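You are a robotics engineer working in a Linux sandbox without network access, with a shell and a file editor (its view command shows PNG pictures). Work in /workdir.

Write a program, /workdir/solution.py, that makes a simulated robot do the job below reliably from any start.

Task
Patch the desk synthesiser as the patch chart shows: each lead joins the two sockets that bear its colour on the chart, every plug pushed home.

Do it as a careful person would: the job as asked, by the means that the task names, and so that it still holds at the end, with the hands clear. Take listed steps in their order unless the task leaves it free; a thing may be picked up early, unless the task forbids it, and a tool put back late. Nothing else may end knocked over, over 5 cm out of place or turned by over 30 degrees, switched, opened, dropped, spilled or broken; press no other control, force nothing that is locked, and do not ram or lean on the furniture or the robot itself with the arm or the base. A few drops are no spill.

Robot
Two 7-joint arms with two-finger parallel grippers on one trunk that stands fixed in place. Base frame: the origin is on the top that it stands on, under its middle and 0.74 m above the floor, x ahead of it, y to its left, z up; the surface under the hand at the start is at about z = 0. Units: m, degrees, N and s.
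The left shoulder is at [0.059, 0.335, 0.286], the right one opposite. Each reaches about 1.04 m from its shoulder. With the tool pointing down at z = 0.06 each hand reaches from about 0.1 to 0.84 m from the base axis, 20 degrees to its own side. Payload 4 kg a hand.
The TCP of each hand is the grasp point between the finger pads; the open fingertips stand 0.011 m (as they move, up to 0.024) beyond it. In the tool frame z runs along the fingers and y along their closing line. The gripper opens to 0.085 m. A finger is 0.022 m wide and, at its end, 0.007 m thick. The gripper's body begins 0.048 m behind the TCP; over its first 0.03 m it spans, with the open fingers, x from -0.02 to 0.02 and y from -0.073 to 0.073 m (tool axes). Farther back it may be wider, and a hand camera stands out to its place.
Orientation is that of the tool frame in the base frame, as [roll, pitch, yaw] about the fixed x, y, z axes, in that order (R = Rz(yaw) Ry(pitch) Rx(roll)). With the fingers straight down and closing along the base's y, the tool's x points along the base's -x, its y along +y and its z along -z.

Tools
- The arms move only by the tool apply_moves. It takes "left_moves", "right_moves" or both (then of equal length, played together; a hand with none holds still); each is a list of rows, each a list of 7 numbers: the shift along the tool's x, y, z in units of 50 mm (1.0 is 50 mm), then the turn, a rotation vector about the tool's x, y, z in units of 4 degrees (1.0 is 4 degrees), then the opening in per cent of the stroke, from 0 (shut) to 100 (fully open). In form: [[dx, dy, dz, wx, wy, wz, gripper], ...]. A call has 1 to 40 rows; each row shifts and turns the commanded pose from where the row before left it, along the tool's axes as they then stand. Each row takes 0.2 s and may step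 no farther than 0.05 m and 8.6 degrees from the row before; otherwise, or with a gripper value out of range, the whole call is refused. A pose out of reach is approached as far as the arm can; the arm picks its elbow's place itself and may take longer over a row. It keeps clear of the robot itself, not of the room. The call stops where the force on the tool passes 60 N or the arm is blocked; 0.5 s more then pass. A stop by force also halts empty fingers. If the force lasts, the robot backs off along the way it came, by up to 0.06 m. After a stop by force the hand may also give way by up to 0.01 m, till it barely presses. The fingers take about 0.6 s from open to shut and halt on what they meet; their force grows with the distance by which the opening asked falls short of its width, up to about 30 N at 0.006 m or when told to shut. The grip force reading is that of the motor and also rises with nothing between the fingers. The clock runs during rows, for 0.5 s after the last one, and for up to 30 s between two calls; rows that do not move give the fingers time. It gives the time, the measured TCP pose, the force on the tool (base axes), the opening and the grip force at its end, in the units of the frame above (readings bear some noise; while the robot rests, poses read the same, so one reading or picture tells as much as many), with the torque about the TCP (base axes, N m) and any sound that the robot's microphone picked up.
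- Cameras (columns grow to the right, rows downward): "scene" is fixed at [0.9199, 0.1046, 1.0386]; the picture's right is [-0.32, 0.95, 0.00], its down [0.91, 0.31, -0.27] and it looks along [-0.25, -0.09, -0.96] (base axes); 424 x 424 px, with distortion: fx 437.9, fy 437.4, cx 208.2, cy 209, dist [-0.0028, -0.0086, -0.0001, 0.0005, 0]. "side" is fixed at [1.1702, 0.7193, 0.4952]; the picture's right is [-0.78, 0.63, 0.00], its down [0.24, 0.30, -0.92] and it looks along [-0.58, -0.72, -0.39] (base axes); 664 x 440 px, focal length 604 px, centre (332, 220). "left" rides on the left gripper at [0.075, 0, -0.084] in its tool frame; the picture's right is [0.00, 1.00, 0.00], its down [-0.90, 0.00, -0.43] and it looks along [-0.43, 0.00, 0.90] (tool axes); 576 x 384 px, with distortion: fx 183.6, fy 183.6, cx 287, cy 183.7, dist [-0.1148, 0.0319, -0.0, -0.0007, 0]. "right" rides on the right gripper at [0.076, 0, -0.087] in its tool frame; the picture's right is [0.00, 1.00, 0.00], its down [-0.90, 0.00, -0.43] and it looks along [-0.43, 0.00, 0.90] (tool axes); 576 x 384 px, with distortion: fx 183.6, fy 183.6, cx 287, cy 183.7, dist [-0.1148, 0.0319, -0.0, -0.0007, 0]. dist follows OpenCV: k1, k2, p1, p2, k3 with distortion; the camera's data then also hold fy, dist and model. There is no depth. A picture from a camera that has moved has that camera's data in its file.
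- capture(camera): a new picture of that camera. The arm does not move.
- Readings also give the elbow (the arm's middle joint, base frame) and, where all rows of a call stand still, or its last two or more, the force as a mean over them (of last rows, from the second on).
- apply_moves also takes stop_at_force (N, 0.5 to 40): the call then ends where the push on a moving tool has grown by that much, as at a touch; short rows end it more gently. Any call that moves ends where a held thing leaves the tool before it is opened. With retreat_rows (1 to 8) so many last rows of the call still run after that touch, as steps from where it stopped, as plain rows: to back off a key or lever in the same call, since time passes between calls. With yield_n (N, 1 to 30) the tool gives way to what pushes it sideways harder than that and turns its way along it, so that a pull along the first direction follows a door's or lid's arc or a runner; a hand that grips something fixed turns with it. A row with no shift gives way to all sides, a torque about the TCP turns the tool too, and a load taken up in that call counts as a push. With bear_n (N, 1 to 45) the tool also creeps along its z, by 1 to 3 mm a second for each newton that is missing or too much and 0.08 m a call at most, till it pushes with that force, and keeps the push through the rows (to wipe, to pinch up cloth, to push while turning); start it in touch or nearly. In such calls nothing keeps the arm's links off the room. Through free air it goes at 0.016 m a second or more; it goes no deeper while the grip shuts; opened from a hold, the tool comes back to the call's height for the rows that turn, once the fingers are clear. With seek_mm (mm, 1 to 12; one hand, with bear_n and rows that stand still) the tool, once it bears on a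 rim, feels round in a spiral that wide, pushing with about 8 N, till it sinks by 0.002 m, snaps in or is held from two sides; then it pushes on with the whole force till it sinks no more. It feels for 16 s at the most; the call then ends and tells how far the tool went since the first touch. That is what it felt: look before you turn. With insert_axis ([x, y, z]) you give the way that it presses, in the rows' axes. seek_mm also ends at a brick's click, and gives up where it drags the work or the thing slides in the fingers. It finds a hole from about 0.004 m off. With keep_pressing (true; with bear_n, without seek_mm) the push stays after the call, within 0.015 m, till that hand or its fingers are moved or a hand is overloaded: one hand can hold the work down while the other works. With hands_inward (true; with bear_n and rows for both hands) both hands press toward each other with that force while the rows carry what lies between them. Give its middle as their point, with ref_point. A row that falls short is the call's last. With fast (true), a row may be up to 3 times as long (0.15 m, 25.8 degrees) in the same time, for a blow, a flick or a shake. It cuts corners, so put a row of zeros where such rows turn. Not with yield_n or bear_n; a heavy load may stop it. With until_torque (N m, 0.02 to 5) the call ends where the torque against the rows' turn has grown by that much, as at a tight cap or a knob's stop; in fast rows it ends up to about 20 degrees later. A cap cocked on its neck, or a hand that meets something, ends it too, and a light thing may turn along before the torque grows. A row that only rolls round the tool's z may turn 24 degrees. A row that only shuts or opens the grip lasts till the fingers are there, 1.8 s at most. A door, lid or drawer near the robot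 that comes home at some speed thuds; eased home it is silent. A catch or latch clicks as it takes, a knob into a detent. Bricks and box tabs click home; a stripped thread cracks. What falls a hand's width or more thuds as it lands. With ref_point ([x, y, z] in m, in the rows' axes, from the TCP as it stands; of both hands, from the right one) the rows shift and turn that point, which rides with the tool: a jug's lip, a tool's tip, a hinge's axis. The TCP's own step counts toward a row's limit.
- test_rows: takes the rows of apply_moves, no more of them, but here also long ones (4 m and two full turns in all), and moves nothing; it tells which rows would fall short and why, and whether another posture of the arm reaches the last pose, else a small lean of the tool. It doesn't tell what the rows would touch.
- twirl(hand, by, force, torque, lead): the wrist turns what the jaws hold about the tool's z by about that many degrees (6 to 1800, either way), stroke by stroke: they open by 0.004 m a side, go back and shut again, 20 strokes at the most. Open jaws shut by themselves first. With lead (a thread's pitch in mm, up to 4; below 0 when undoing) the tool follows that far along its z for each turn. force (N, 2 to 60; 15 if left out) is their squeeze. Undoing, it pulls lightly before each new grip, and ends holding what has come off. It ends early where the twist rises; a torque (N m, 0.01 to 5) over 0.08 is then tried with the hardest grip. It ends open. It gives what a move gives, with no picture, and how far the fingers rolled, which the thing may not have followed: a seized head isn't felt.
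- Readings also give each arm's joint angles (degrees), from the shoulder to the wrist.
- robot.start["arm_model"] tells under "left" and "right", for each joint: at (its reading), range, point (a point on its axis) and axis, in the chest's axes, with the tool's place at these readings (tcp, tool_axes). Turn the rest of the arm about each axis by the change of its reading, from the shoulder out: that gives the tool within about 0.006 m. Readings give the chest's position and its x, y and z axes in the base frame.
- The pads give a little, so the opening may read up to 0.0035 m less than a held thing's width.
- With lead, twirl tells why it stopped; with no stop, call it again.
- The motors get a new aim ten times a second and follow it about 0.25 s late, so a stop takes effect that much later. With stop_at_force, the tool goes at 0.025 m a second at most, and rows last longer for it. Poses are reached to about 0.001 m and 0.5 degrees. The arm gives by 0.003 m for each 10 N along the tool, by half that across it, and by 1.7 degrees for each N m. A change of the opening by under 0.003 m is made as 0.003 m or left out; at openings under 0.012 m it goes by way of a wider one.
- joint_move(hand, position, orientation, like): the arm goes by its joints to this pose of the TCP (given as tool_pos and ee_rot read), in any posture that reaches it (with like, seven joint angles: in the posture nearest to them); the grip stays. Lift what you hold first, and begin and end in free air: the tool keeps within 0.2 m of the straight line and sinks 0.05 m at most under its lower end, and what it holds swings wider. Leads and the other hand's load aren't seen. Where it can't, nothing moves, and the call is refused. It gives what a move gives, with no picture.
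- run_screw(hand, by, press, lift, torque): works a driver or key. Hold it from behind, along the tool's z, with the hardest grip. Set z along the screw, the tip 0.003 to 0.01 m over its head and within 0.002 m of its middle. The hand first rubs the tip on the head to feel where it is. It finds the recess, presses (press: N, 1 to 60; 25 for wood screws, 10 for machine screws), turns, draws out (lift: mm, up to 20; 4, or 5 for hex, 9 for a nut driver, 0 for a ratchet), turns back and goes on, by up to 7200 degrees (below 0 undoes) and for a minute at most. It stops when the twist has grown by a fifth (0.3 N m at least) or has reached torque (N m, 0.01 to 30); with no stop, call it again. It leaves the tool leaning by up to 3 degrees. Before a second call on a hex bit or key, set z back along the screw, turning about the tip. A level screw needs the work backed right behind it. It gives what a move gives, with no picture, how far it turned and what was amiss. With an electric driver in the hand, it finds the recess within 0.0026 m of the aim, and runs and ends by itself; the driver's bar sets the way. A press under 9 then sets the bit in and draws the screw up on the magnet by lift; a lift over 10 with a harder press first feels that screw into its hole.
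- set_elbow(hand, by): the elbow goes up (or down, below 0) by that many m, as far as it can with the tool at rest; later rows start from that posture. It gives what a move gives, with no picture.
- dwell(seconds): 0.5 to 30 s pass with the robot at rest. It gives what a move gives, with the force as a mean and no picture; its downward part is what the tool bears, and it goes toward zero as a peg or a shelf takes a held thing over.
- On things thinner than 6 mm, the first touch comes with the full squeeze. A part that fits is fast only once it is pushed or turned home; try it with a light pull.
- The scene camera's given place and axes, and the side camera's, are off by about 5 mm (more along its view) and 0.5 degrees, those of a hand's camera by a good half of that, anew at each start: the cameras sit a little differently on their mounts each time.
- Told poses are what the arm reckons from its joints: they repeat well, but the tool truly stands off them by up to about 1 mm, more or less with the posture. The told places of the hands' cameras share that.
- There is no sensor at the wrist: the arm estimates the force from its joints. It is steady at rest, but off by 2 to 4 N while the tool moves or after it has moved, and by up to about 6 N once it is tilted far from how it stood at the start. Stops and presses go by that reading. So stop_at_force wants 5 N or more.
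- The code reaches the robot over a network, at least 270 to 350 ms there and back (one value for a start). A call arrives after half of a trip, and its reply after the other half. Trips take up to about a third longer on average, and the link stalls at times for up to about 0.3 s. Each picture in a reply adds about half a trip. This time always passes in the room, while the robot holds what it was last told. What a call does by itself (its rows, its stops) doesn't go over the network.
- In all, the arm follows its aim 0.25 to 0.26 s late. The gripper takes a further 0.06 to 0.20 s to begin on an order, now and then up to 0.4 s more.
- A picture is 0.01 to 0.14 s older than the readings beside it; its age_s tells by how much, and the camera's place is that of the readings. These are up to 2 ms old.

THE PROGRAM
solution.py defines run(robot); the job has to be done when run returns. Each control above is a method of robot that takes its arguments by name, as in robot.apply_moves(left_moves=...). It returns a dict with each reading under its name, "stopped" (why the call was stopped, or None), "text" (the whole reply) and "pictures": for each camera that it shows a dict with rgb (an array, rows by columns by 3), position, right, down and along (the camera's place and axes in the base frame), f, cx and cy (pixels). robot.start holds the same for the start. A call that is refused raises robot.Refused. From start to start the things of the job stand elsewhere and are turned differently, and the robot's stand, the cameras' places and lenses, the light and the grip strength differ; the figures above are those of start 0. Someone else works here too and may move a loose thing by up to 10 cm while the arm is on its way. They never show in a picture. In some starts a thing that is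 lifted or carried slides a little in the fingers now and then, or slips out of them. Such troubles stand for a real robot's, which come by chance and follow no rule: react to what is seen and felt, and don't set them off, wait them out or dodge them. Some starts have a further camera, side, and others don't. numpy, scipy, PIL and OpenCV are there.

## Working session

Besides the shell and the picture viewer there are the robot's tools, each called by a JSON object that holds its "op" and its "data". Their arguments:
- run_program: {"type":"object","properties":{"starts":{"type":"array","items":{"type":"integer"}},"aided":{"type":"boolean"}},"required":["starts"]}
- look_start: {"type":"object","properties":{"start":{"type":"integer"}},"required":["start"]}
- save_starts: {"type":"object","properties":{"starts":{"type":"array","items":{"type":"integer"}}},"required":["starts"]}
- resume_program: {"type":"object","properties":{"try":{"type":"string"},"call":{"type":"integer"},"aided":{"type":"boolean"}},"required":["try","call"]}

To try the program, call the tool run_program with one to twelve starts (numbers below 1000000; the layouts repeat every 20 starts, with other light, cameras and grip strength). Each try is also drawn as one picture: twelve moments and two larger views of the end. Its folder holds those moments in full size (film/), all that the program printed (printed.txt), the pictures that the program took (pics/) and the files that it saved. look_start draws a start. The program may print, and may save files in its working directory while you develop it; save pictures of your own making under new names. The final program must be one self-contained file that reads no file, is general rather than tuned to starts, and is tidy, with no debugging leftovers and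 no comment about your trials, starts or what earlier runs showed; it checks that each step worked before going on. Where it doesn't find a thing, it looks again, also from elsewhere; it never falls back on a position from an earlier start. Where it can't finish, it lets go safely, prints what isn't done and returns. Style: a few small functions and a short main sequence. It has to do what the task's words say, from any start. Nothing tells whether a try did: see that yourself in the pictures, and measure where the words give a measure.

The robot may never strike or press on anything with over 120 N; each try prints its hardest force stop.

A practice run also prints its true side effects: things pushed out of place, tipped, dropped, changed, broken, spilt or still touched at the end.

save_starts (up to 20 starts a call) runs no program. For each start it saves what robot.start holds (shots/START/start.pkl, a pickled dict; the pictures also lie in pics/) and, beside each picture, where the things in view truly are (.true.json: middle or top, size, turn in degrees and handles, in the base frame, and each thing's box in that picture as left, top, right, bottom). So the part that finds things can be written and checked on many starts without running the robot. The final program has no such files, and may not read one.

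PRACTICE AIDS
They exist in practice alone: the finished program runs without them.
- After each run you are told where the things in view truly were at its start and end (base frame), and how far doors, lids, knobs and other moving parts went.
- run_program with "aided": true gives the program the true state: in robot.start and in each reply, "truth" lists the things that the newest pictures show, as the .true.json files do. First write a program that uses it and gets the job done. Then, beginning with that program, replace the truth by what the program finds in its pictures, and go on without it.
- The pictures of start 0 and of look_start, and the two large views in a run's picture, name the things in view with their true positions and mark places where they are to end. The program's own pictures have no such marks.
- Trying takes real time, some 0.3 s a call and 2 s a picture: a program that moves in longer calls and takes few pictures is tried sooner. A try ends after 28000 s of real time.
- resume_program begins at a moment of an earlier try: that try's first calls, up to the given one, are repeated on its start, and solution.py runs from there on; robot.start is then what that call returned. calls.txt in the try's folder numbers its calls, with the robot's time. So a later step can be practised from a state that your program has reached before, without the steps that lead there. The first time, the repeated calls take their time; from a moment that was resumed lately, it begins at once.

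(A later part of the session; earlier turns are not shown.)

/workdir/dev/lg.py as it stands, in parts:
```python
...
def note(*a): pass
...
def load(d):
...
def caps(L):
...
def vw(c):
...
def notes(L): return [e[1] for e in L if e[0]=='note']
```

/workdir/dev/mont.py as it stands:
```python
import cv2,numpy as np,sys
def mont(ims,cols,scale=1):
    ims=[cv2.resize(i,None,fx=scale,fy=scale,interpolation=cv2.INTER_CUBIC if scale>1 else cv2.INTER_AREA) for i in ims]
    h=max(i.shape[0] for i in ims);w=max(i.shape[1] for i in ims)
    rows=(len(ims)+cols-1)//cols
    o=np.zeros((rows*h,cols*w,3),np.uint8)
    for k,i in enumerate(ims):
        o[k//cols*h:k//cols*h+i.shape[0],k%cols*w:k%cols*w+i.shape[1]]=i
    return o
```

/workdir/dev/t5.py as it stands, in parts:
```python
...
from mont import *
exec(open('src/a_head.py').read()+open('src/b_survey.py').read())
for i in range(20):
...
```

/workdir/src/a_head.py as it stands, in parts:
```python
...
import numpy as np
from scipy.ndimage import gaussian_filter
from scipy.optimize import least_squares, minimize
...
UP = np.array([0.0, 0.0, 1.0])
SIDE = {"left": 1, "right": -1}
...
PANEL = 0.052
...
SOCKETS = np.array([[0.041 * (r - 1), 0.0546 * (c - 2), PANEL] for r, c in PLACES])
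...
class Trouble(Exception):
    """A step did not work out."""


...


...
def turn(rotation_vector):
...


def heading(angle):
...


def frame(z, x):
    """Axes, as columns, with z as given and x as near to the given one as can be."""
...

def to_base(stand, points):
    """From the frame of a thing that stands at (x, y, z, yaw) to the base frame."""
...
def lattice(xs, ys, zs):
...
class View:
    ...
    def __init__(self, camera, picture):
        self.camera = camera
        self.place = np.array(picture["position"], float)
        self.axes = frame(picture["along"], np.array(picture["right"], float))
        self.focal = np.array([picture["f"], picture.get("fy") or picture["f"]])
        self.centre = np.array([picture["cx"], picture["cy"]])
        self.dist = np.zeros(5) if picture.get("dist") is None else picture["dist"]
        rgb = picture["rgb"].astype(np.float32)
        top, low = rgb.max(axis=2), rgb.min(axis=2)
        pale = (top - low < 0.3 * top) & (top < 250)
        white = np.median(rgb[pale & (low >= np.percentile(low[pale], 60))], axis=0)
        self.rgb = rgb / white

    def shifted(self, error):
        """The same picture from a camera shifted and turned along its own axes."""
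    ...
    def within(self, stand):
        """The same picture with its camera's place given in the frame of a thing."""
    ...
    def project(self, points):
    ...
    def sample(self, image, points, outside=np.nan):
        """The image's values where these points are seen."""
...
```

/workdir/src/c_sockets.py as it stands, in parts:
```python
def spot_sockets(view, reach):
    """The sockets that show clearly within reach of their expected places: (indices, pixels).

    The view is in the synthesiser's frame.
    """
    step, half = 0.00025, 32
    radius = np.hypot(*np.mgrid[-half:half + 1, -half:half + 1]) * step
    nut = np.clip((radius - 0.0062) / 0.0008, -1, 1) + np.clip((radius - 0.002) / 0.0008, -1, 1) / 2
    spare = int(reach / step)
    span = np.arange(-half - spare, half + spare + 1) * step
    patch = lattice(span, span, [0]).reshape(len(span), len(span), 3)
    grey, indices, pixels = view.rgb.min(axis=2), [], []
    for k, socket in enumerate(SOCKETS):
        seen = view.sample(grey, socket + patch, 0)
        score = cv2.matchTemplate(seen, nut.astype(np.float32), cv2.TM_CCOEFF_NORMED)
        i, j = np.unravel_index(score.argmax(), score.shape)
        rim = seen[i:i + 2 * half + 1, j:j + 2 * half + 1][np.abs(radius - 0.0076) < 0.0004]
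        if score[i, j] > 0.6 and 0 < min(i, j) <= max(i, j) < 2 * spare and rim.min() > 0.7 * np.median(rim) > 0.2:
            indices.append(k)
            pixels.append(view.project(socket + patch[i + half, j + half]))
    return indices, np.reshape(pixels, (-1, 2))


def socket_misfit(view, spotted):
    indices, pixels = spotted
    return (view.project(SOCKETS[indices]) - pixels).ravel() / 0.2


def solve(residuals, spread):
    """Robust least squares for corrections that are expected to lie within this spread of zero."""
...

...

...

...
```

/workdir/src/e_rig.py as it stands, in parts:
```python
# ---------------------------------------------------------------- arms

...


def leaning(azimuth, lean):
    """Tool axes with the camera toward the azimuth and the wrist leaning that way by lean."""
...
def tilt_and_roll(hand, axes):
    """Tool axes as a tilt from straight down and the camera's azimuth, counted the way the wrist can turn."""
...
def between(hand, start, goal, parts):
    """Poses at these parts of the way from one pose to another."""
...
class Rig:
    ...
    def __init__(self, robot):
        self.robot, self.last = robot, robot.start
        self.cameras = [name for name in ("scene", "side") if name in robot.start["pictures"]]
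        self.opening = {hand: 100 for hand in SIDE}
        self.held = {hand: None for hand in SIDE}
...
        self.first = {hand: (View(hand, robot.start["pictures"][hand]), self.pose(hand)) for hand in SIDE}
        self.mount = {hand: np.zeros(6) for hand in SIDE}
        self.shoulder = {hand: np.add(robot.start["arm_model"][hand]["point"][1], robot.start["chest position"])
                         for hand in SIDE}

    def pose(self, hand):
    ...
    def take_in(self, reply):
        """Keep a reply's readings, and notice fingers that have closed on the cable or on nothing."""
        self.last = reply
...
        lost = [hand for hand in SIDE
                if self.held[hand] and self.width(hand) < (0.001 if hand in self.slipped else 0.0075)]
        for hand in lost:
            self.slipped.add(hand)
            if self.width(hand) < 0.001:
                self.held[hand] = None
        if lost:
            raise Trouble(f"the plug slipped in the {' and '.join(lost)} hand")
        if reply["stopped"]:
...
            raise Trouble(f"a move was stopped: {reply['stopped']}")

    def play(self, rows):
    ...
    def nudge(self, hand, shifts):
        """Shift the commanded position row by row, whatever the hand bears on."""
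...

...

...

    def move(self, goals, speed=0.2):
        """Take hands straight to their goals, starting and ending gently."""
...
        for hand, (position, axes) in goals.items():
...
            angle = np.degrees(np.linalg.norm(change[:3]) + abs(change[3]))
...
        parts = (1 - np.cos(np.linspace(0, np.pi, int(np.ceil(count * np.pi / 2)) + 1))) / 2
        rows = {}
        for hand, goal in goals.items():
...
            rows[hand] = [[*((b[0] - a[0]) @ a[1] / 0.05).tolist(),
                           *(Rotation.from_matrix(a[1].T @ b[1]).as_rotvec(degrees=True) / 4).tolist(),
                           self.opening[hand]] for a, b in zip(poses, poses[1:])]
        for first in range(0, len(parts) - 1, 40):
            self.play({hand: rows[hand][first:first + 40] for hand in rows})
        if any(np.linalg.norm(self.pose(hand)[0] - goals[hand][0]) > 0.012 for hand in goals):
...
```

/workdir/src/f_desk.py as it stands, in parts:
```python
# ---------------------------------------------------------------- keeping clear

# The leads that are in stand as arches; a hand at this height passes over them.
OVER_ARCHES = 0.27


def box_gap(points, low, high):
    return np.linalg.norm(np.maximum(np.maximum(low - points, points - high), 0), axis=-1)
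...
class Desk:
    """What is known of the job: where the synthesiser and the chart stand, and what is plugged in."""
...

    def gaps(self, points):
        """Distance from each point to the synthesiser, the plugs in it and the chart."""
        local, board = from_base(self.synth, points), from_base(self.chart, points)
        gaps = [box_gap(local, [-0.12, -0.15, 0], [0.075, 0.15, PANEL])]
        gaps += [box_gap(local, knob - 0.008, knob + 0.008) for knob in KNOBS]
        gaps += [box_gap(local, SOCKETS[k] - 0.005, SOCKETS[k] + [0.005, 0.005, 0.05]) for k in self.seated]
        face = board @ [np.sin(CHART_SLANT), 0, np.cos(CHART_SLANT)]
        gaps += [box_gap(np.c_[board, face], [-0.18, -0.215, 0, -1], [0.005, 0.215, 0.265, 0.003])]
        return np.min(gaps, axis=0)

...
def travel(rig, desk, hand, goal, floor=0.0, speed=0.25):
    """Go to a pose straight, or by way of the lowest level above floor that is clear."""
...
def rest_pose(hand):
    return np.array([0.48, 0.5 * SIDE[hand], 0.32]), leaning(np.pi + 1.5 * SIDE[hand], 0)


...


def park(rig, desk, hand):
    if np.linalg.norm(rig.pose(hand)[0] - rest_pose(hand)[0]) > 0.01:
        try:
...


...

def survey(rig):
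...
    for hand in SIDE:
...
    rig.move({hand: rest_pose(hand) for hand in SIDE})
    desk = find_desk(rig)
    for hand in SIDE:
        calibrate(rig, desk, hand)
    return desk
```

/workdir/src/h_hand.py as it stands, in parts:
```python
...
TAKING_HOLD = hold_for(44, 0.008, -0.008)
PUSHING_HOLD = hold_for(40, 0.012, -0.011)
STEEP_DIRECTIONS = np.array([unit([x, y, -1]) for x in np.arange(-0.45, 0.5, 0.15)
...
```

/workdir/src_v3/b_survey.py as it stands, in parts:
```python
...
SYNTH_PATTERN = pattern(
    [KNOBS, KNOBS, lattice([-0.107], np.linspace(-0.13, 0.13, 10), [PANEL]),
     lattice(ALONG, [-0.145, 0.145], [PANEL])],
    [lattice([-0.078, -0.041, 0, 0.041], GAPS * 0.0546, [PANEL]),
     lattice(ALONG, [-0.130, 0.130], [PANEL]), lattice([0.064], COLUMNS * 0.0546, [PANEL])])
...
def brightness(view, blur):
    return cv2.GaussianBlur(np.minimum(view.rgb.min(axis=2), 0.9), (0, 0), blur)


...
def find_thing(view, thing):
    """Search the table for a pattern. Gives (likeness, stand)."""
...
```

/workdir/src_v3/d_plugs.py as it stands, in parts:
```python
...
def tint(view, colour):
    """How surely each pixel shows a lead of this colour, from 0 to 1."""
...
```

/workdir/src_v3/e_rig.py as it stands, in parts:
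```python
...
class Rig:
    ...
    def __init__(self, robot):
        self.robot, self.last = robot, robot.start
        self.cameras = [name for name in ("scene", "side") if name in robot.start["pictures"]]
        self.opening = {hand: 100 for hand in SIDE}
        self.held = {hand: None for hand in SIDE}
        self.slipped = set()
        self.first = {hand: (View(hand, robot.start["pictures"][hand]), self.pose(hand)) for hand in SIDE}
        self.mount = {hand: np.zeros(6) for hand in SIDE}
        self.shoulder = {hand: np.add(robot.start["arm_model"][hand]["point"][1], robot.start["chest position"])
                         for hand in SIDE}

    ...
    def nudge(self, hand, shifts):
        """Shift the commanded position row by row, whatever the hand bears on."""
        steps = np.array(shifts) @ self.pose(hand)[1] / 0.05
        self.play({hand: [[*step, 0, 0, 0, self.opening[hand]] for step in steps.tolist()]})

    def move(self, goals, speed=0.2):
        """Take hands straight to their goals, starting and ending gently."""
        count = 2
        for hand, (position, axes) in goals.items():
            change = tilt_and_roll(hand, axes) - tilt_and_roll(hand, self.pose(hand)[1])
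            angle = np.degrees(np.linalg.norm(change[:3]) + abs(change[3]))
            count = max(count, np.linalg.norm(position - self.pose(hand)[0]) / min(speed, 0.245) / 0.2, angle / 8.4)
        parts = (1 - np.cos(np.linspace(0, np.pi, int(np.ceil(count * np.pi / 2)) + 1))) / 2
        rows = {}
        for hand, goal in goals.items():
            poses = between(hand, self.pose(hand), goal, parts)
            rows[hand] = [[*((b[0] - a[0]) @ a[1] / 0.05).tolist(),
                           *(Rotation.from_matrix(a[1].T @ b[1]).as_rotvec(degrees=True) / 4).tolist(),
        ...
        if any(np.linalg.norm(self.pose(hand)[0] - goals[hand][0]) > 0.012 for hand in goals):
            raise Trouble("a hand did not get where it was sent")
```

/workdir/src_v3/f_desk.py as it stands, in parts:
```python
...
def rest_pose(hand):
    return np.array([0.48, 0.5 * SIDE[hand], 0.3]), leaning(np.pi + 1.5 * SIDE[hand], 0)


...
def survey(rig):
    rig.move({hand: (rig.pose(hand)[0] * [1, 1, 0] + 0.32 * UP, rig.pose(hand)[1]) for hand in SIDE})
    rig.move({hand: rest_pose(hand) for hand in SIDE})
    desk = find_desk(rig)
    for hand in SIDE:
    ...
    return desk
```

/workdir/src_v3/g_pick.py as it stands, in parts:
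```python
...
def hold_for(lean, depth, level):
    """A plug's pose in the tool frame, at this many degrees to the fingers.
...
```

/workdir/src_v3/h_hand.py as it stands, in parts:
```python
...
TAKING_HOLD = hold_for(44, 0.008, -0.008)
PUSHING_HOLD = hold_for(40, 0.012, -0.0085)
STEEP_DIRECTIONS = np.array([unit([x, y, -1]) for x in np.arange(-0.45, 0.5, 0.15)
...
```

View /workdir/view/a.png

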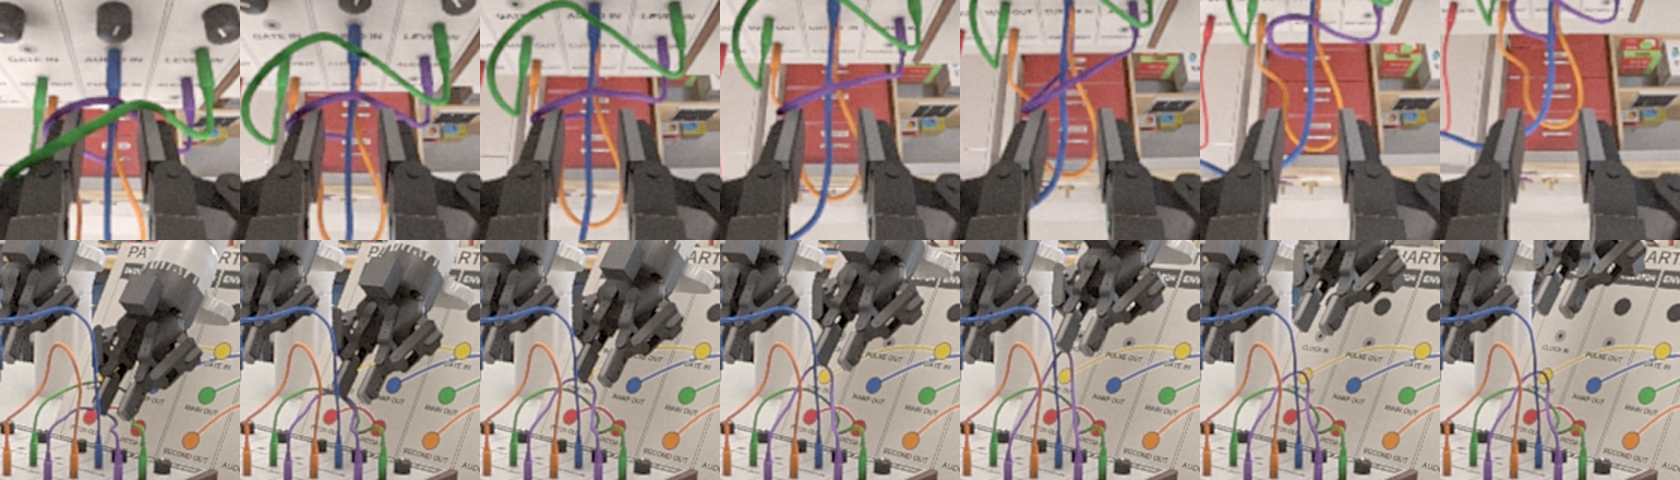

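```bash
cd /workdir; rm -rf src_v3; cp -r src src_v3; python3 - <<'E'
def sub(f,a,b,n=1):
    s=open(f).read(); assert s.count(a)>=1,(f,a); open(f,'w').write(s.replace(a,b) if n==0 else s.replace(a,b,n))
# head
sub('src/a_head.py','''    """A step did not work out."""
''','''    """A step did not work out."""


class Shortfall(Trouble):
    """A hand did not get where it was sent."""
''')
# rig
f='src/e_rig.py'
sub(f,'''        self.slipped = set()
''','''        self.slipped, self.snapped = set(), False
        self.bent = {hand: np.zeros(3) for hand in SIDE}  # how far each hand is held back from its aim
''')
sub(f,'''        self.last = reply
        lost''','''        self.last = reply
        self.snapped |= "snap" in reply["text"]
        lost''')
sub(f,'''        if reply["stopped"]:
            raise''','''        if reply["stopped"]:
            self.bent = {hand: np.zeros(3) for hand in SIDE}
            raise''')
sub(f,'''        steps = np.array(shifts) @ self.pose(hand)[1] / 0.05
        self.play({hand: [[*step, 0, 0, 0, self.opening[hand]] for step in steps.tolist()]})
''','''        position, axes = self.pose(hand)
        self.play({hand: [[*step, 0, 0, 0, self.opening[hand]] for step in (np.array(shifts) @ axes / 0.05).tolist()]})
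        self.bent[hand] += position + np.sum(shifts, axis=0) - self.pose(hand)[0]

    def relax(self, hand):
        self.nudge(hand, [-self.bent[hand] / 2] * 2)

    def unwind(self, hand, pose):
        """Go to a pose in free air by the joints, into the arm's usual posture."""
        angles = Rotation.from_matrix(pose[1]).as_euler("xyz", degrees=True)
        self.take_in(self.robot.joint_move(hand=hand, position=pose[0].tolist(), orientation=angles.tolist(),
                                           like=USUAL_JOINTS))
''')
sub(f,'''        count = 2
        for hand, (position, axes) in goals.items():
            change = tilt_and_roll(hand, axes) - tilt_and_roll(hand, self.pose(hand)[1])
            angle = np.degrees(np.linalg.norm(change[:3]) + abs(change[3]))
            count = max(count, np.linalg.norm(position - self.pose(hand)[0]) / min(speed, 0.245) / 0.2, angle / 8.4)
''','''        count, starts = 2, {hand: (self.pose(hand)[0] + self.bent[hand], self.pose(hand)[1]) for hand in goals}
        for hand, (position, axes) in goals.items():
            change = tilt_and_roll(hand, axes) - tilt_and_roll(hand, starts[hand][1])
            angle = np.degrees(np.linalg.norm(change[:3]) + abs(change[3]))
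            count = max(count, np.linalg.norm(position - starts[hand][0]) / min(speed, 0.245) / 0.2, angle / 8.4)
            self.bent[hand] = np.zeros(3)
''')
sub(f,"poses = between(hand, self.pose(hand), goal, parts)","poses = between(hand, starts[hand], goal, parts)")
sub(f,'raise Trouble("a hand did not get where it was sent")','raise Shortfall("a hand did not get where it was sent")')
sub(f,'''# ---------------------------------------------------------------- arms

''','''# ---------------------------------------------------------------- arms

USUAL_JOINTS = [-40, 25, -30, 82, 12, 78, 105]


''')
# desk
f='src/f_desk.py'
sub(f,'''def park(rig, desk, hand):
    if np.linalg.norm(rig.pose(hand)[0] - rest_pose(hand)[0]) > 0.01:
        travel(rig, desk, hand, rest_pose(hand), floor=0.22)
''','''def settle_arm(rig, hand):
    """Bring an arm whose hand is high in free air to rest in its usual posture."""
    if np.abs(np.subtract(rig.last[hand + "_joint angles"], USUAL_JOINTS)).max() > 45:
        rig.unwind(hand, rest_pose(hand))


def park(rig, desk, hand):
    if np.linalg.norm(rig.pose(hand)[0] - rest_pose(hand)[0]) > 0.01:
        try:
            travel(rig, desk, hand, rest_pose(hand), floor=OVER_ARCHES)
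        except Shortfall:
            rig.unwind(hand, rest_pose(hand))
        settle_arm(rig, hand)
''')
sub(f,'''    rig.move({hand: (rig.pose(hand)[0] * [1, 1, 0] + 0.32 * UP, rig.pose(hand)[1]) for hand in SIDE})
    rig.move({hand: rest_pose(hand) for hand in SIDE})
''','''    rig.move({hand: (rig.pose(hand)[0] * [1, 1, 0] + 0.35 * UP, rig.pose(hand)[1]) for hand in SIDE})
    for hand in SIDE:
        settle_arm(rig, hand)
    rig.move({hand: rest_pose(hand) for hand in SIDE})
''')
sub(f,"0.5 * SIDE[hand], 0.3])","0.5 * SIDE[hand], 0.32])")
sub(f,'''# ---------------------------------------------------------------- keeping clear

''','''# ---------------------------------------------------------------- keeping clear

# The leads that are in stand as arches; a hand at this height passes over them.
OVER_ARCHES = 0.27


''')
sub('src/h_hand.py','''# The leads that are in stand as arches; a hand at this height passes over them.
OVER_ARCHES = 0.27
''','')
sub('src/h_hand.py',"hold_for(40, 0.012, -0.0085)","hold_for(40, 0.012, -0.011)")
# sockets
open('src/c_sockets.py','a').write('''

def follow_synth(desk, views):
    """Check that the sockets are where they were, and find them anew if the synthesiser has been moved."""
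    def placed(change):
        return [view.within(desk.stands[view.camera] + change) for view in views]

    def count(change):
        return sum(len(spot_sockets(view, 0.002)[0]) for view in placed(change))

    def refined(change):
        for reach in (0.015, 0.005, 0.002):
            spotted = [spot_sockets(view, reach) for view in placed(change)]
            change = change + solve(
                lambda x: np.concatenate([socket_misfit(*pair) for pair in zip(placed(change + x), spotted)]),
                [0.01, 0.01, 1e-5, 0.05])
        return change
    in_place = count(np.zeros(4))
    if in_place < 3 * len(views):
        guesses = [desk.synth] + [find_thing(view, SYNTH_PATTERN)[1] for view in views]
        change = max((refined((guess - desk.synth) * [1, 1, 0, 1]) for guess in guesses), key=count)
        note("follow", in_place, count(change), change)  # DEV
        if count(change) >= max(in_place + 2, 3):
            desk.synth = desk.synth + change
            desk.stands = {hand: stand + change for hand, stand in desk.stands.items()}
        elif not in_place:
            raise Trouble("the sockets don't show")
''')
E
cat > dev/x3.py <<'E'
from lg import *
import time
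L=load(sys.argv[1]);C=caps(L)
st={m[1]:np.array(eval(m[3])) for m in (re.match(r'mount (\w+) (\[.*?\]) (\[.*?\])',t) for t in notes(L)) if m}
import lg
def nt(*a): print('   ',*a)
follow_synth.__globals__['note']=nt
by={c['n']:c for c in C}
for ns in eval(sys.argv[2]):
    d=Desk(np.mean(list(st.values()),axis=0),None);d.stands=dict(st);t=time.time()
    try: follow_synth(d,[vw(by[n]) for n in ns]); print(ns,d.synth*[1000,1000,1000,57.3],round(time.time()-t,1))
    except Trouble as e: print(ns,e)
E
python3 dev/x3.py 021_start7 "[(452,453),(488,),(533,534),(533,),(540,),(567,568),(573,),(612,613),(612,),(615,616),(615,),(662,663),(665,666),(738,739),(806,807),(806,),(868,),(874,)]"
```

```text
(452, 453) [517.55     8.15    -0.4     -0.2349] 0.1
    follow 0 1 [-0.0137  0.0164  0.      0.0704]
(488,) the sockets don't show
    follow 1 2 [ 0.0099  0.006  -0.     -0.1508]
(533, 534) [517.55     8.15    -0.4     -0.2349] 1.8
    follow 1 1 [ 0.0099  0.006  -0.     -0.1508]
(533,) [517.55     8.15    -0.4     -0.2349] 0.8
    follow 0 1 [ 0.023  -0.0023 -0.     -0.286 ]
(540,) the sockets don't show
    follow 0 2 [ 0.0069  0.0076  0.     -0.1176]
(567, 568) the sockets don't show
    follow 0 2 [ 0.0197 -0.2558 -0.      0.2679]
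(573,) the sockets don't show
    follow 0 9 [-0.0374  0.0211 -0.      0.2759]
(612, 613) [480.1427  29.2739  -0.4001  15.5732] 1.7
    follow 0 6 [-0.0376  0.0211 -0.      0.277 ]
(612,) [479.9643  29.2916  -0.4007  15.635 ] 0.8
    follow 0 6 [-0.0374  0.0208  0.      0.276 ]
(615, 616) [480.1488  28.9381  -0.3998  15.5793] 1.9
    follow 0 2 [-0.0043 -0.2715  0.      1.4019]
(615,) the sockets don't show
    follow 0 9 [-0.0372  0.021   0.      0.2762]
(662, 663) [480.3156  29.1151  -0.3965  15.5922] 1.9
    follow 1 9 [-0.0374  0.0207  0.      0.2749]
(665, 666) [480.1965  28.8088  -0.3973  15.5149] 2.0
    follow 0 9 [-0.0374  0.0209  0.      0.2766]
(738, 739) [480.12    29.0169  -0.3996  15.6118] 2.0
    follow 1 9 [-0.0376  0.0206  0.      0.2753]
(806, 807) [479.9494  28.7141  -0.3958  15.5424] 1.9
    follow 1 1 [ 0.0092  0.0059  0.     -0.1479]
(806,) [517.55     8.15    -0.4     -0.2349] 0.8
    follow 0 4 [-0.0369  0.0207  0.      0.2744]
(868,) [480.6139  28.8711  -0.3991  15.4889] 0.8
    follow 0 5 [-0.0376  0.0206 -0.      0.2757]
(874,) [479.9058  28.7932  -0.4001  15.5627] 0.7
```

```bash
cd /workdir; cat > dev/x4.py <<'E'
from lg import *
from scipy.ndimage import maximum_filter
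import time
L=load(sys.argv[1]);C=caps(L)
st={m[1]:np.array(eval(m[3])) for m in (re.match(r'mount (\w+) (\[.*?\]) (\[.*?\])',t) for t in notes(L)) if m}
by={c['n']:c for c in C}
def nuts(view):
    """all nut-like spots on the panel plane"""
    step, half = 0.0005, 16
    radius = np.hypot(*np.mgrid[-half:half + 1, -half:half + 1]) * step
    nut = np.clip((radius - 0.0062) / 0.0008, -1, 1) + np.clip((radius - 0.002) / 0.0008, -1, 1) / 2
    span=np.arange(-0.22,0.22,step)
    pts=lattice(span,span,[PANEL]).reshape(len(span),len(span),3)
    seen=view.sample(view.rgb.min(axis=2),pts,0)
    score=cv2.matchTemplate(seen,nut.astype(np.float32),cv2.TM_CCOEFF_NORMED)
    out=[]
    for i,j in np.argwhere((score==maximum_filter(score,15))&(score>0.6)):
        rim = seen[i:i + 2 * half + 1, j:j + 2 * half + 1][np.abs(radius - 0.0076) < 0.0004]
        if rim.min() > 0.7 * np.median(rim) > 0.2: out.append(pts[i+half,j+half])
    return np.reshape(out,(-1,3))
for ns in eval(sys.argv[2]):
    vs=[vw(by[n]).within(st[by[n]['cam']]) for n in ns];t=time.time()
    P=np.vstack([nuts(v) for v in vs])
    res=[]
    for yaw in np.radians(np.arange(-36,36.1,1)):
        S=SOCKETS@turn(UP*yaw).T
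        sh=(P[:,None]-S).reshape(-1,3)
        sh=sh[np.linalg.norm(sh,axis=1)<0.11]
        if not len(sh): continue
        d=np.linalg.norm((P[None,:,None]-S[None,None]-sh[:,None,None]),axis=-1).min(axis=2)
        c=np.clip(1.5-d/0.002,0,1).sum(axis=1)
        res+=[(ci,np.r_[s[:2],0,yaw]) for ci,s in zip(c,sh) if ci>=1.9]
    ims=[brightness(v,1.0) for v in vs]
    def like(s):
        p,w=SYNTH_PATTERN;o=0
        for v,im in zip(vs,ims):
            x=v.sample(im,to_base(s,p),0.6);o+=w@x/(np.linalg.norm(x-x.mean())+0.1)
        return o/len(vs)
    sc=sorted([(c*max(like(s),0),c,like(s),s) for c,s in res],key=lambda x:-x[0])
    print(ns,len(P),len(res),[(round(a[1],1),round(a[2],2),np.round(a[3]*[1000,1000,1,57.3]).tolist()) for a in sc[:1]+[b for b in sc if np.linalg.norm((b[3]-sc[0][3])*[1,1,1,0.1])>0.012][:1]],round(time.time()-t,1))
E
python3 dev/x4.py 021_start7 "[(452,453),(441,),(457,),(488,),(533,534),(533,),(540,),(567,568),(573,),(612,613),(612,),(615,616),(615,),(620,),(662,663),(665,666),(738,739),(806,807),(806,),(868,),(874,)]" | sed 's/np.float[0-9]*//g'
```

```text
(452, 453) 50 9983 [((11.5), (0.48), [1.0, -0.0, 0.0, 0.0]), ((11.0), (0.4), [-40.0, -0.0, 0.0, 0.0])] 3.8
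(441,) 22 705 [((3.4), (0.56), [2.0, -1.0, 0.0, -1.0]), ((3.5), (0.42), [0.0, -110.0, 0.0, 0.0])] 0.4
(457,) 24 747 [((3.7), (0.45), [1.0, -2.0, 0.0, 0.0]), ((2.7), (0.44), [-40.0, -2.0, 0.0, 0.0])] 0.4
(488,) 12 299 [((5.0), (0.51), [-77.0, 10.0, 0.0, 16.0]), ((5.0), (0.5), [-38.0, 21.0, 0.0, 16.0])] 0.2
(533, 534) 45 3016 [((7.6), (0.44), [-75.0, 10.0, 0.0, 15.0]), ((7.6), (0.42), [-36.0, 21.0, 0.0, 15.0])] 1.5
(533,) 21 500 [((5.0), (0.46), [-76.0, 10.0, 0.0, 15.0]), ((5.0), (0.39), [-48.0, -95.0, 0.0, 15.0])] 0.4
(540,) 18 383 [((3.8), (0.46), [-77.0, 9.0, 0.0, 16.0]), ((3.8), (0.45), [-38.0, 20.0, 0.0, 16.0])] 0.3
(567, 568) 38 5137 [((6.0), (0.41), [-35.0, 20.0, 0.0, 15.0]), ((6.0), (0.4), [-75.0, 10.0, 0.0, 15.0])] 1.9
(573,) 19 409 [((2.5), (0.58), [-34.0, 19.0, 0.0, 14.0]), ((3.0), (0.45), [-75.0, 9.0, 0.0, 15.0])] 0.3
(612, 613) 32 4195 [((9.0), (0.34), [-37.0, 21.0, 0.0, 16.0]), ((7.7), (0.37), [-76.0, 9.0, 0.0, 16.0])] 1.7
(612,) 15 253 [((5.0), (0.47), [-77.0, 10.0, 0.0, 16.0]), ((6.0), (0.35), [-37.0, 21.0, 0.0, 16.0])] 0.3
(615, 616) 30 3660 [((6.0), (0.53), [-38.0, 21.0, 0.0, 16.0]), ((6.0), (0.35), [-78.0, 9.0, 0.0, 16.0])] 1.5
(615,) 12 0 [] 0.1
(620,) 15 192 [((4.9), (0.41), [-39.0, 21.0, 0.0, 16.0]), ((3.9), (0.34), [-78.0, 9.0, 0.0, 16.0])] 0.2
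(662, 663) 37 4327 [((9.0), (0.39), [-37.0, 20.0, 0.0, 16.0]), ((7.9), (0.27), [-76.0, 10.0, 0.0, 16.0])] 1.9
(665, 666) 36 5279 [((9.7), (0.53), [-37.0, 20.0, 0.0, 15.0]), ((9.0), (0.38), [-76.0, 10.0, 0.0, 15.0])] 2.1
(738, 739) 29 4305 [((8.9), (0.39), [-37.0, 20.0, 0.0, 16.0]), ((8.0), (0.21), [-77.0, 10.0, 0.0, 16.0])] 1.8
(806, 807) 33 5409 [((8.8), (0.52), [-36.0, 20.0, 0.0, 15.0]), ((9.0), (0.39), [-77.0, 10.0, 0.0, 16.0])] 2.2
(806,) 14 183 [((3.4), (0.53), [-36.0, 20.0, 0.0, 14.0]), ((4.0), (0.35), [-78.0, 9.0, 0.0, 16.0])] 0.2
(868,) 21 123 [((3.6), (0.46), [-38.0, 20.0, 0.0, 16.0]), ((2.9), (0.17), [-77.0, 8.0, 0.0, 16.0])] 0.2
(874,) 28 271 [((5.0), (0.54), [-77.0, 10.0, 0.0, 16.0]), ((4.6), (0.53), [-39.0, 21.0, 0.0, 17.0])] 0.3
```

```bash
cd /workdir; python3 - <<'E'
s=open('src/c_sockets.py').read()
s=s[:s.index('\n\ndef follow_synth')]
a=s.index('def spot_sockets'); b=s.index('def socket_misfit')
s=s[:a]+'''# ---------------------------------------------------------------- sockets

def match_nut(view, middle, reach, step):
    """The panel around a place, seen square on, and how like a socket's nut each spot within reach looks."""
    half, spare = round(0.008 / step), round(reach / step)
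    radius = np.hypot(*np.mgrid[-half:half + 1, -half:half + 1]) * step
    nut = np.clip((radius - 0.0062) / 0.0008, -1, 1) + np.clip((radius - 0.002) / 0.0008, -1, 1) / 2
    span = np.arange(-half - spare, half + spare + 1) * step
    seen = view.sample(view.grey, middle + lattice(span, span, [0]), 0).reshape(len(span), -1)
    return cv2.matchTemplate(seen, nut.astype(np.float32), cv2.TM_CCOEFF_NORMED)


def spot_sockets(view, reach):
    """The sockets that show clearly within reach of their expected places: (indices, pixels).

    The view is in the synthesiser's frame.
    """
    indices, pixels = [], []
    for k, socket in enumerate(SOCKETS):
        score = match_nut(view, socket, reach, 0.00025)
        shift = (np.array(np.unravel_index(score.argmax(), score.shape)) - len(score) // 2) * 0.00025
        place = socket + [*shift, 0]
        rim = view.sample(view.grey, place + 0.0076 * np.array([heading(a) for a in np.arange(0, 6.28, 0.1)]), 0)
        if score.max() > 0.6 and np.abs(shift).max() < reach - 0.0001 and rim.min() > 0.7 * np.median(rim) > 0.2:
            indices.append(k)
            pixels.append(view.project(place))
    return indices, np.reshape(pixels, (-1, 2))


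'''+s[b:]
s=s.replace('''"""The panel around a place, seen square on, and how like a socket's nut each spot within reach looks."""''','''"""How like a socket's nut each spot of the panel within reach of a place looks."""''')
open('src/c_sockets.py','w').write(s)
s=open('src/a_head.py').read()
s=s.replace('''        self.rgb = rgb / white
''','''        self.rgb = rgb / white
        self.grey = self.rgb.min(axis=2)
''').replace("import gaussian_filter","import gaussian_filter, maximum_filter")
open('src/a_head.py','w').write(s)
s=open('src/b_survey.py').read()
s=s.replace("view.rgb.min(axis=2), 0.9","view.grey, 0.9");open('src/b_survey.py','w').write(s)
s=open('src/f_desk.py').read()
s=s.replace('''    def gaps(self, points):''','''    def colour_in(self, index):
        """The colour of the plug that is seated in a socket, or None."""
        return next((colour for colour, pair in self.patches.items() if index in self.seated & set(pair)), None)

    def gaps(self, points):''')
s=s.replace('''def survey(rig):''','''def search_synth(desk, views):
    """The shift and turn of the synthesiser that best explain the bare sockets and seated plugs in these views."""
    step, spare, half = 0.002, 50, 120
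    span = np.arange(-half, half + 1) * step
    maps = {colour: 0 for colour in map(desk.colour_in, range(len(SOCKETS)))}
    for view, colour in itertools.product(views, maps):
        if colour:
            barrel = view.sample(tint(view, colour), lattice(span, span, PANEL + np.array([0.008, 0.016, 0.024])), 0)
            maps[colour] += barrel.reshape(len(span), len(span), -1).min(axis=2)
        else:
            likeness = maximum_filter(match_nut(view, PANEL * UP, half * step, step / 4), 7)[::4, ::4]
            maps[colour] += np.clip(4 * (likeness - 0.5), 0, 1)
    found = []
    for yaw in np.radians(np.arange(-36, 36.5, 1)):
        corners = np.rint(SOCKETS @ turn(UP * yaw).T / step).astype(int) + half - spare
        score = sum(maps[desk.colour_in(k)][i:i + 2 * spare + 1, j:j + 2 * spare + 1]
                    for k, (i, j, _) in enumerate(corners))
        i, j = np.unravel_index(score.argmax(), score.shape)
        found.append((score[i, j], (i - spare) * step, (j - spare) * step, yaw))
    _, x, y, yaw = max(found)
    note("search", max(found))  # DEV
    return np.r_[turn(UP * desk.synth[3]) @ [x, y, 0], yaw]


def follow_synth(desk, views):
    """Check that the sockets are where they were, and find them anew if the synthesiser has been moved."""
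    def placed(change):
        return [view.within(desk.stands[view.camera] + change) for view in views]

    def count(change):
        return sum(len(spot_sockets(view, 0.002)[0]) for view in placed(change))
    in_place = count(0)
    if in_place < 3 * len(views):
        change = search_synth(desk, placed(0))
        for reach in (0.006, 0.002):
            spotted = [spot_sockets(view, reach) for view in placed(change)]
            change += solve(lambda x: np.concatenate(list(map(socket_misfit, placed(change + x), spotted))),
                            [0.003, 0.003, 1e-5, 0.02])
        note("follow", in_place, count(change), change)  # DEV
        if count(change) >= max(in_place + 2, 3):
            desk.synth = desk.synth + change
            desk.stands = {hand: stand + change for hand, stand in desk.stands.items()}


def survey(rig):''')
open('src/f_desk.py','w').write(s)
E
cat > dev/x3.py <<'E'
from lg import *
import time
L=load(sys.argv[1]);C=caps(L)
st={m[1]:np.array(eval(m[3])) for m in (re.match(r'mount (\w+) (\[.*?\]) (\[.*?\])',t) for t in notes(L)) if m}
def nt(*a): print('   ',*[np.round(np.array(x,float),3) if not isinstance(x,str) else x for x in a],end='')
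follow_synth.__globals__['note']=nt
by={c['n']:c for c in C}
for ns in eval(sys.argv[2]):
    d=Desk.__new__(Desk);vars(d).update(pickle.loads(by[ns[0]]['e'][6])['Desk']);t=time.time()
    try: follow_synth(d,[vw(by[n]) for n in ns]); print('  ',ns,np.round(d.synth*[1000,1000,1000,57.3],1),round(time.time()-t,1))
    except Trouble as e: print(ns,e)
E
python3 dev/x3.py 021_start7 "[(452,453),(441,),(457,),(488,),(533,534),(533,),(540,),(567,568),(573,),(612,613),(612,),(615,616),(615,),(620,),(662,663),(665,666),(738,739),(806,807),(806,),(868,),(874,)]"; cat dev/u8.py | head -40
```

```text
   (452, 453) [517.5   8.1  -0.4  -0.2] 0.1
   (441,) [517.5   8.1  -0.4  -0.2] 0.1
   (457,) [517.5   8.1  -0.4  -0.2] 0.1
    search [11.    -0.038  0.02   0.297]    follow 0.0 5.0 [-0.037  0.021  0.     0.276]   (488,) [480.3  29.3  -0.4  15.6] 0.7
    search [17.973 -0.038  0.022  0.262]    follow 1.0 7.0 [-0.037  0.021  0.     0.276]   (533, 534) [480.2  28.9  -0.4  15.6] 1.0
    search [12.973 -0.038  0.022  0.262]    follow 1.0 5.0 [-0.037  0.021  0.     0.276]   (533,) [480.2  29.   -0.4  15.6] 0.6
    search [10.    -0.034  0.022  0.262]    follow 0.0 4.0 [-0.037  0.021  0.     0.272]   (540,) [480.2  29.1  -0.4  15.3] 0.6
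    search [16.182 -0.038  0.02   0.279]    follow 0.0 7.0 [-0.037  0.021  0.     0.281]   (567, 568) [480.3  28.8  -0.4  15.9] 0.9
    search [ 7.469 -0.04   0.022  0.279]    follow 0.0 3.0 [-0.037  0.02   0.     0.27 ]   (573,) [480.7  28.2  -0.4  15.3] 0.5
    search [19.952 -0.036  0.02   0.279]    follow 0.0 9.0 [-0.037  0.021  0.     0.276]   (612, 613) [480.1  29.3  -0.4  15.6] 1.0
    search [14.    -0.038  0.018  0.279]    follow 0.0 6.0 [-0.038  0.021 -0.     0.277]   (612,) [480.   29.4  -0.4  15.6] 0.5
    search [17.075 -0.036  0.022  0.262]    follow 0.0 6.0 [-0.037  0.021  0.     0.276]   (615, 616) [480.1  29.   -0.4  15.6] 0.9
    search [ 7.493 -0.04   0.022  0.279]    follow 0.0 1.0 [-0.039  0.021  0.     0.286]   (615,) [517.5   8.1  -0.4  -0.2] 0.5
    search [ 8.    -0.038  0.022  0.262]    follow 0.0 5.0 [-0.038  0.021  0.     0.275]   (620,) [479.8  28.9  -0.4  15.5] 0.5
    search [18.    -0.038  0.02   0.279]    follow 0.0 9.0 [-0.037  0.021  0.     0.276]   (662, 663) [480.4  29.1  -0.4  15.6] 1.1
    search [20.513 -0.036  0.02   0.279]    follow 1.0 10.0 [-0.037  0.021  0.     0.274]   (665, 666) [480.3  28.8  -0.4  15.4] 1.1
    search [18.11  -0.038  0.022  0.279]    follow 0.0 9.0 [-0.037  0.021  0.     0.275]   (738, 739) [480.1  29.1  -0.4  15.5] 1.0
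    search [21.804 -0.038  0.018  0.279]    follow 1.0 9.0 [-0.038  0.021  0.     0.275]   (806, 807) [480.   28.7  -0.4  15.5] 1.1
    search [11.502 -0.036  0.02   0.279]    follow 1.0 4.0 [-0.037  0.02   0.     0.273]   (806,) [480.2  28.5  -0.4  15.4] 0.5
    search [12.045 -0.038  0.018  0.279]    follow 0.0 4.0 [-0.037  0.021  0.     0.273]   (868,) [480.6  28.8  -0.4  15.4] 0.5
    search [10.024 -0.038  0.022  0.262]    follow 0.0 5.0 [-0.038  0.021 -0.     0.276]   (874,) [479.9  28.8  -0.4  15.6] 0.6
from u1 import *
def state(L,n):
    e=[e for e in L if e[0]=='call' and e[1]>n][0];return pickle.loads(e[6])
def holdpics(d,lo=0,hi=1e9):
    L=load(d);C=caps(L);out=[]
    for k,c in enumerate(C):
        if 'measure_hold' in c['st'] and lo<=c['n']<=hi:
            watcher=C[k-1]['n']==c['n']-1 and 'measure_hold' in C[k-1]['st']
            hand=OTHER[c['cam']] if watcher else c['cam'];own=C[k-1] if watcher else c
            last=C[k+1] if (not watcher and 'inspect' in c['st']) else c
            h=state(L,last['n'])['Rig']['held'][hand]
            v=vw(own);a,_=align(v,c['synth']);p,ax=pose_of(c['last'],hand);ch=a.axes@v.axes.T;p,ax=a.place+ch@(p-v.place),ch@ax
            w,cnt=align(vw(c),c['synth']);w.raw=(255*(vw(c).raw/255.)**0.7).astype(np.uint8)
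            im=draw(w,(p+ax@h[0],ax@h[1]),3,34);cv2.putText(im,f"{c['n']}{c['cam'][0]} {cnt}",(2,12),0,0.45,(255,0,255));out.append(im)
    return out
if __name__=='__main__':
    cv2.imwrite('view/a.png',mont(holdpics(sys.argv[1],*map(int,sys.argv[2].split(':'))),8,0.9))
```

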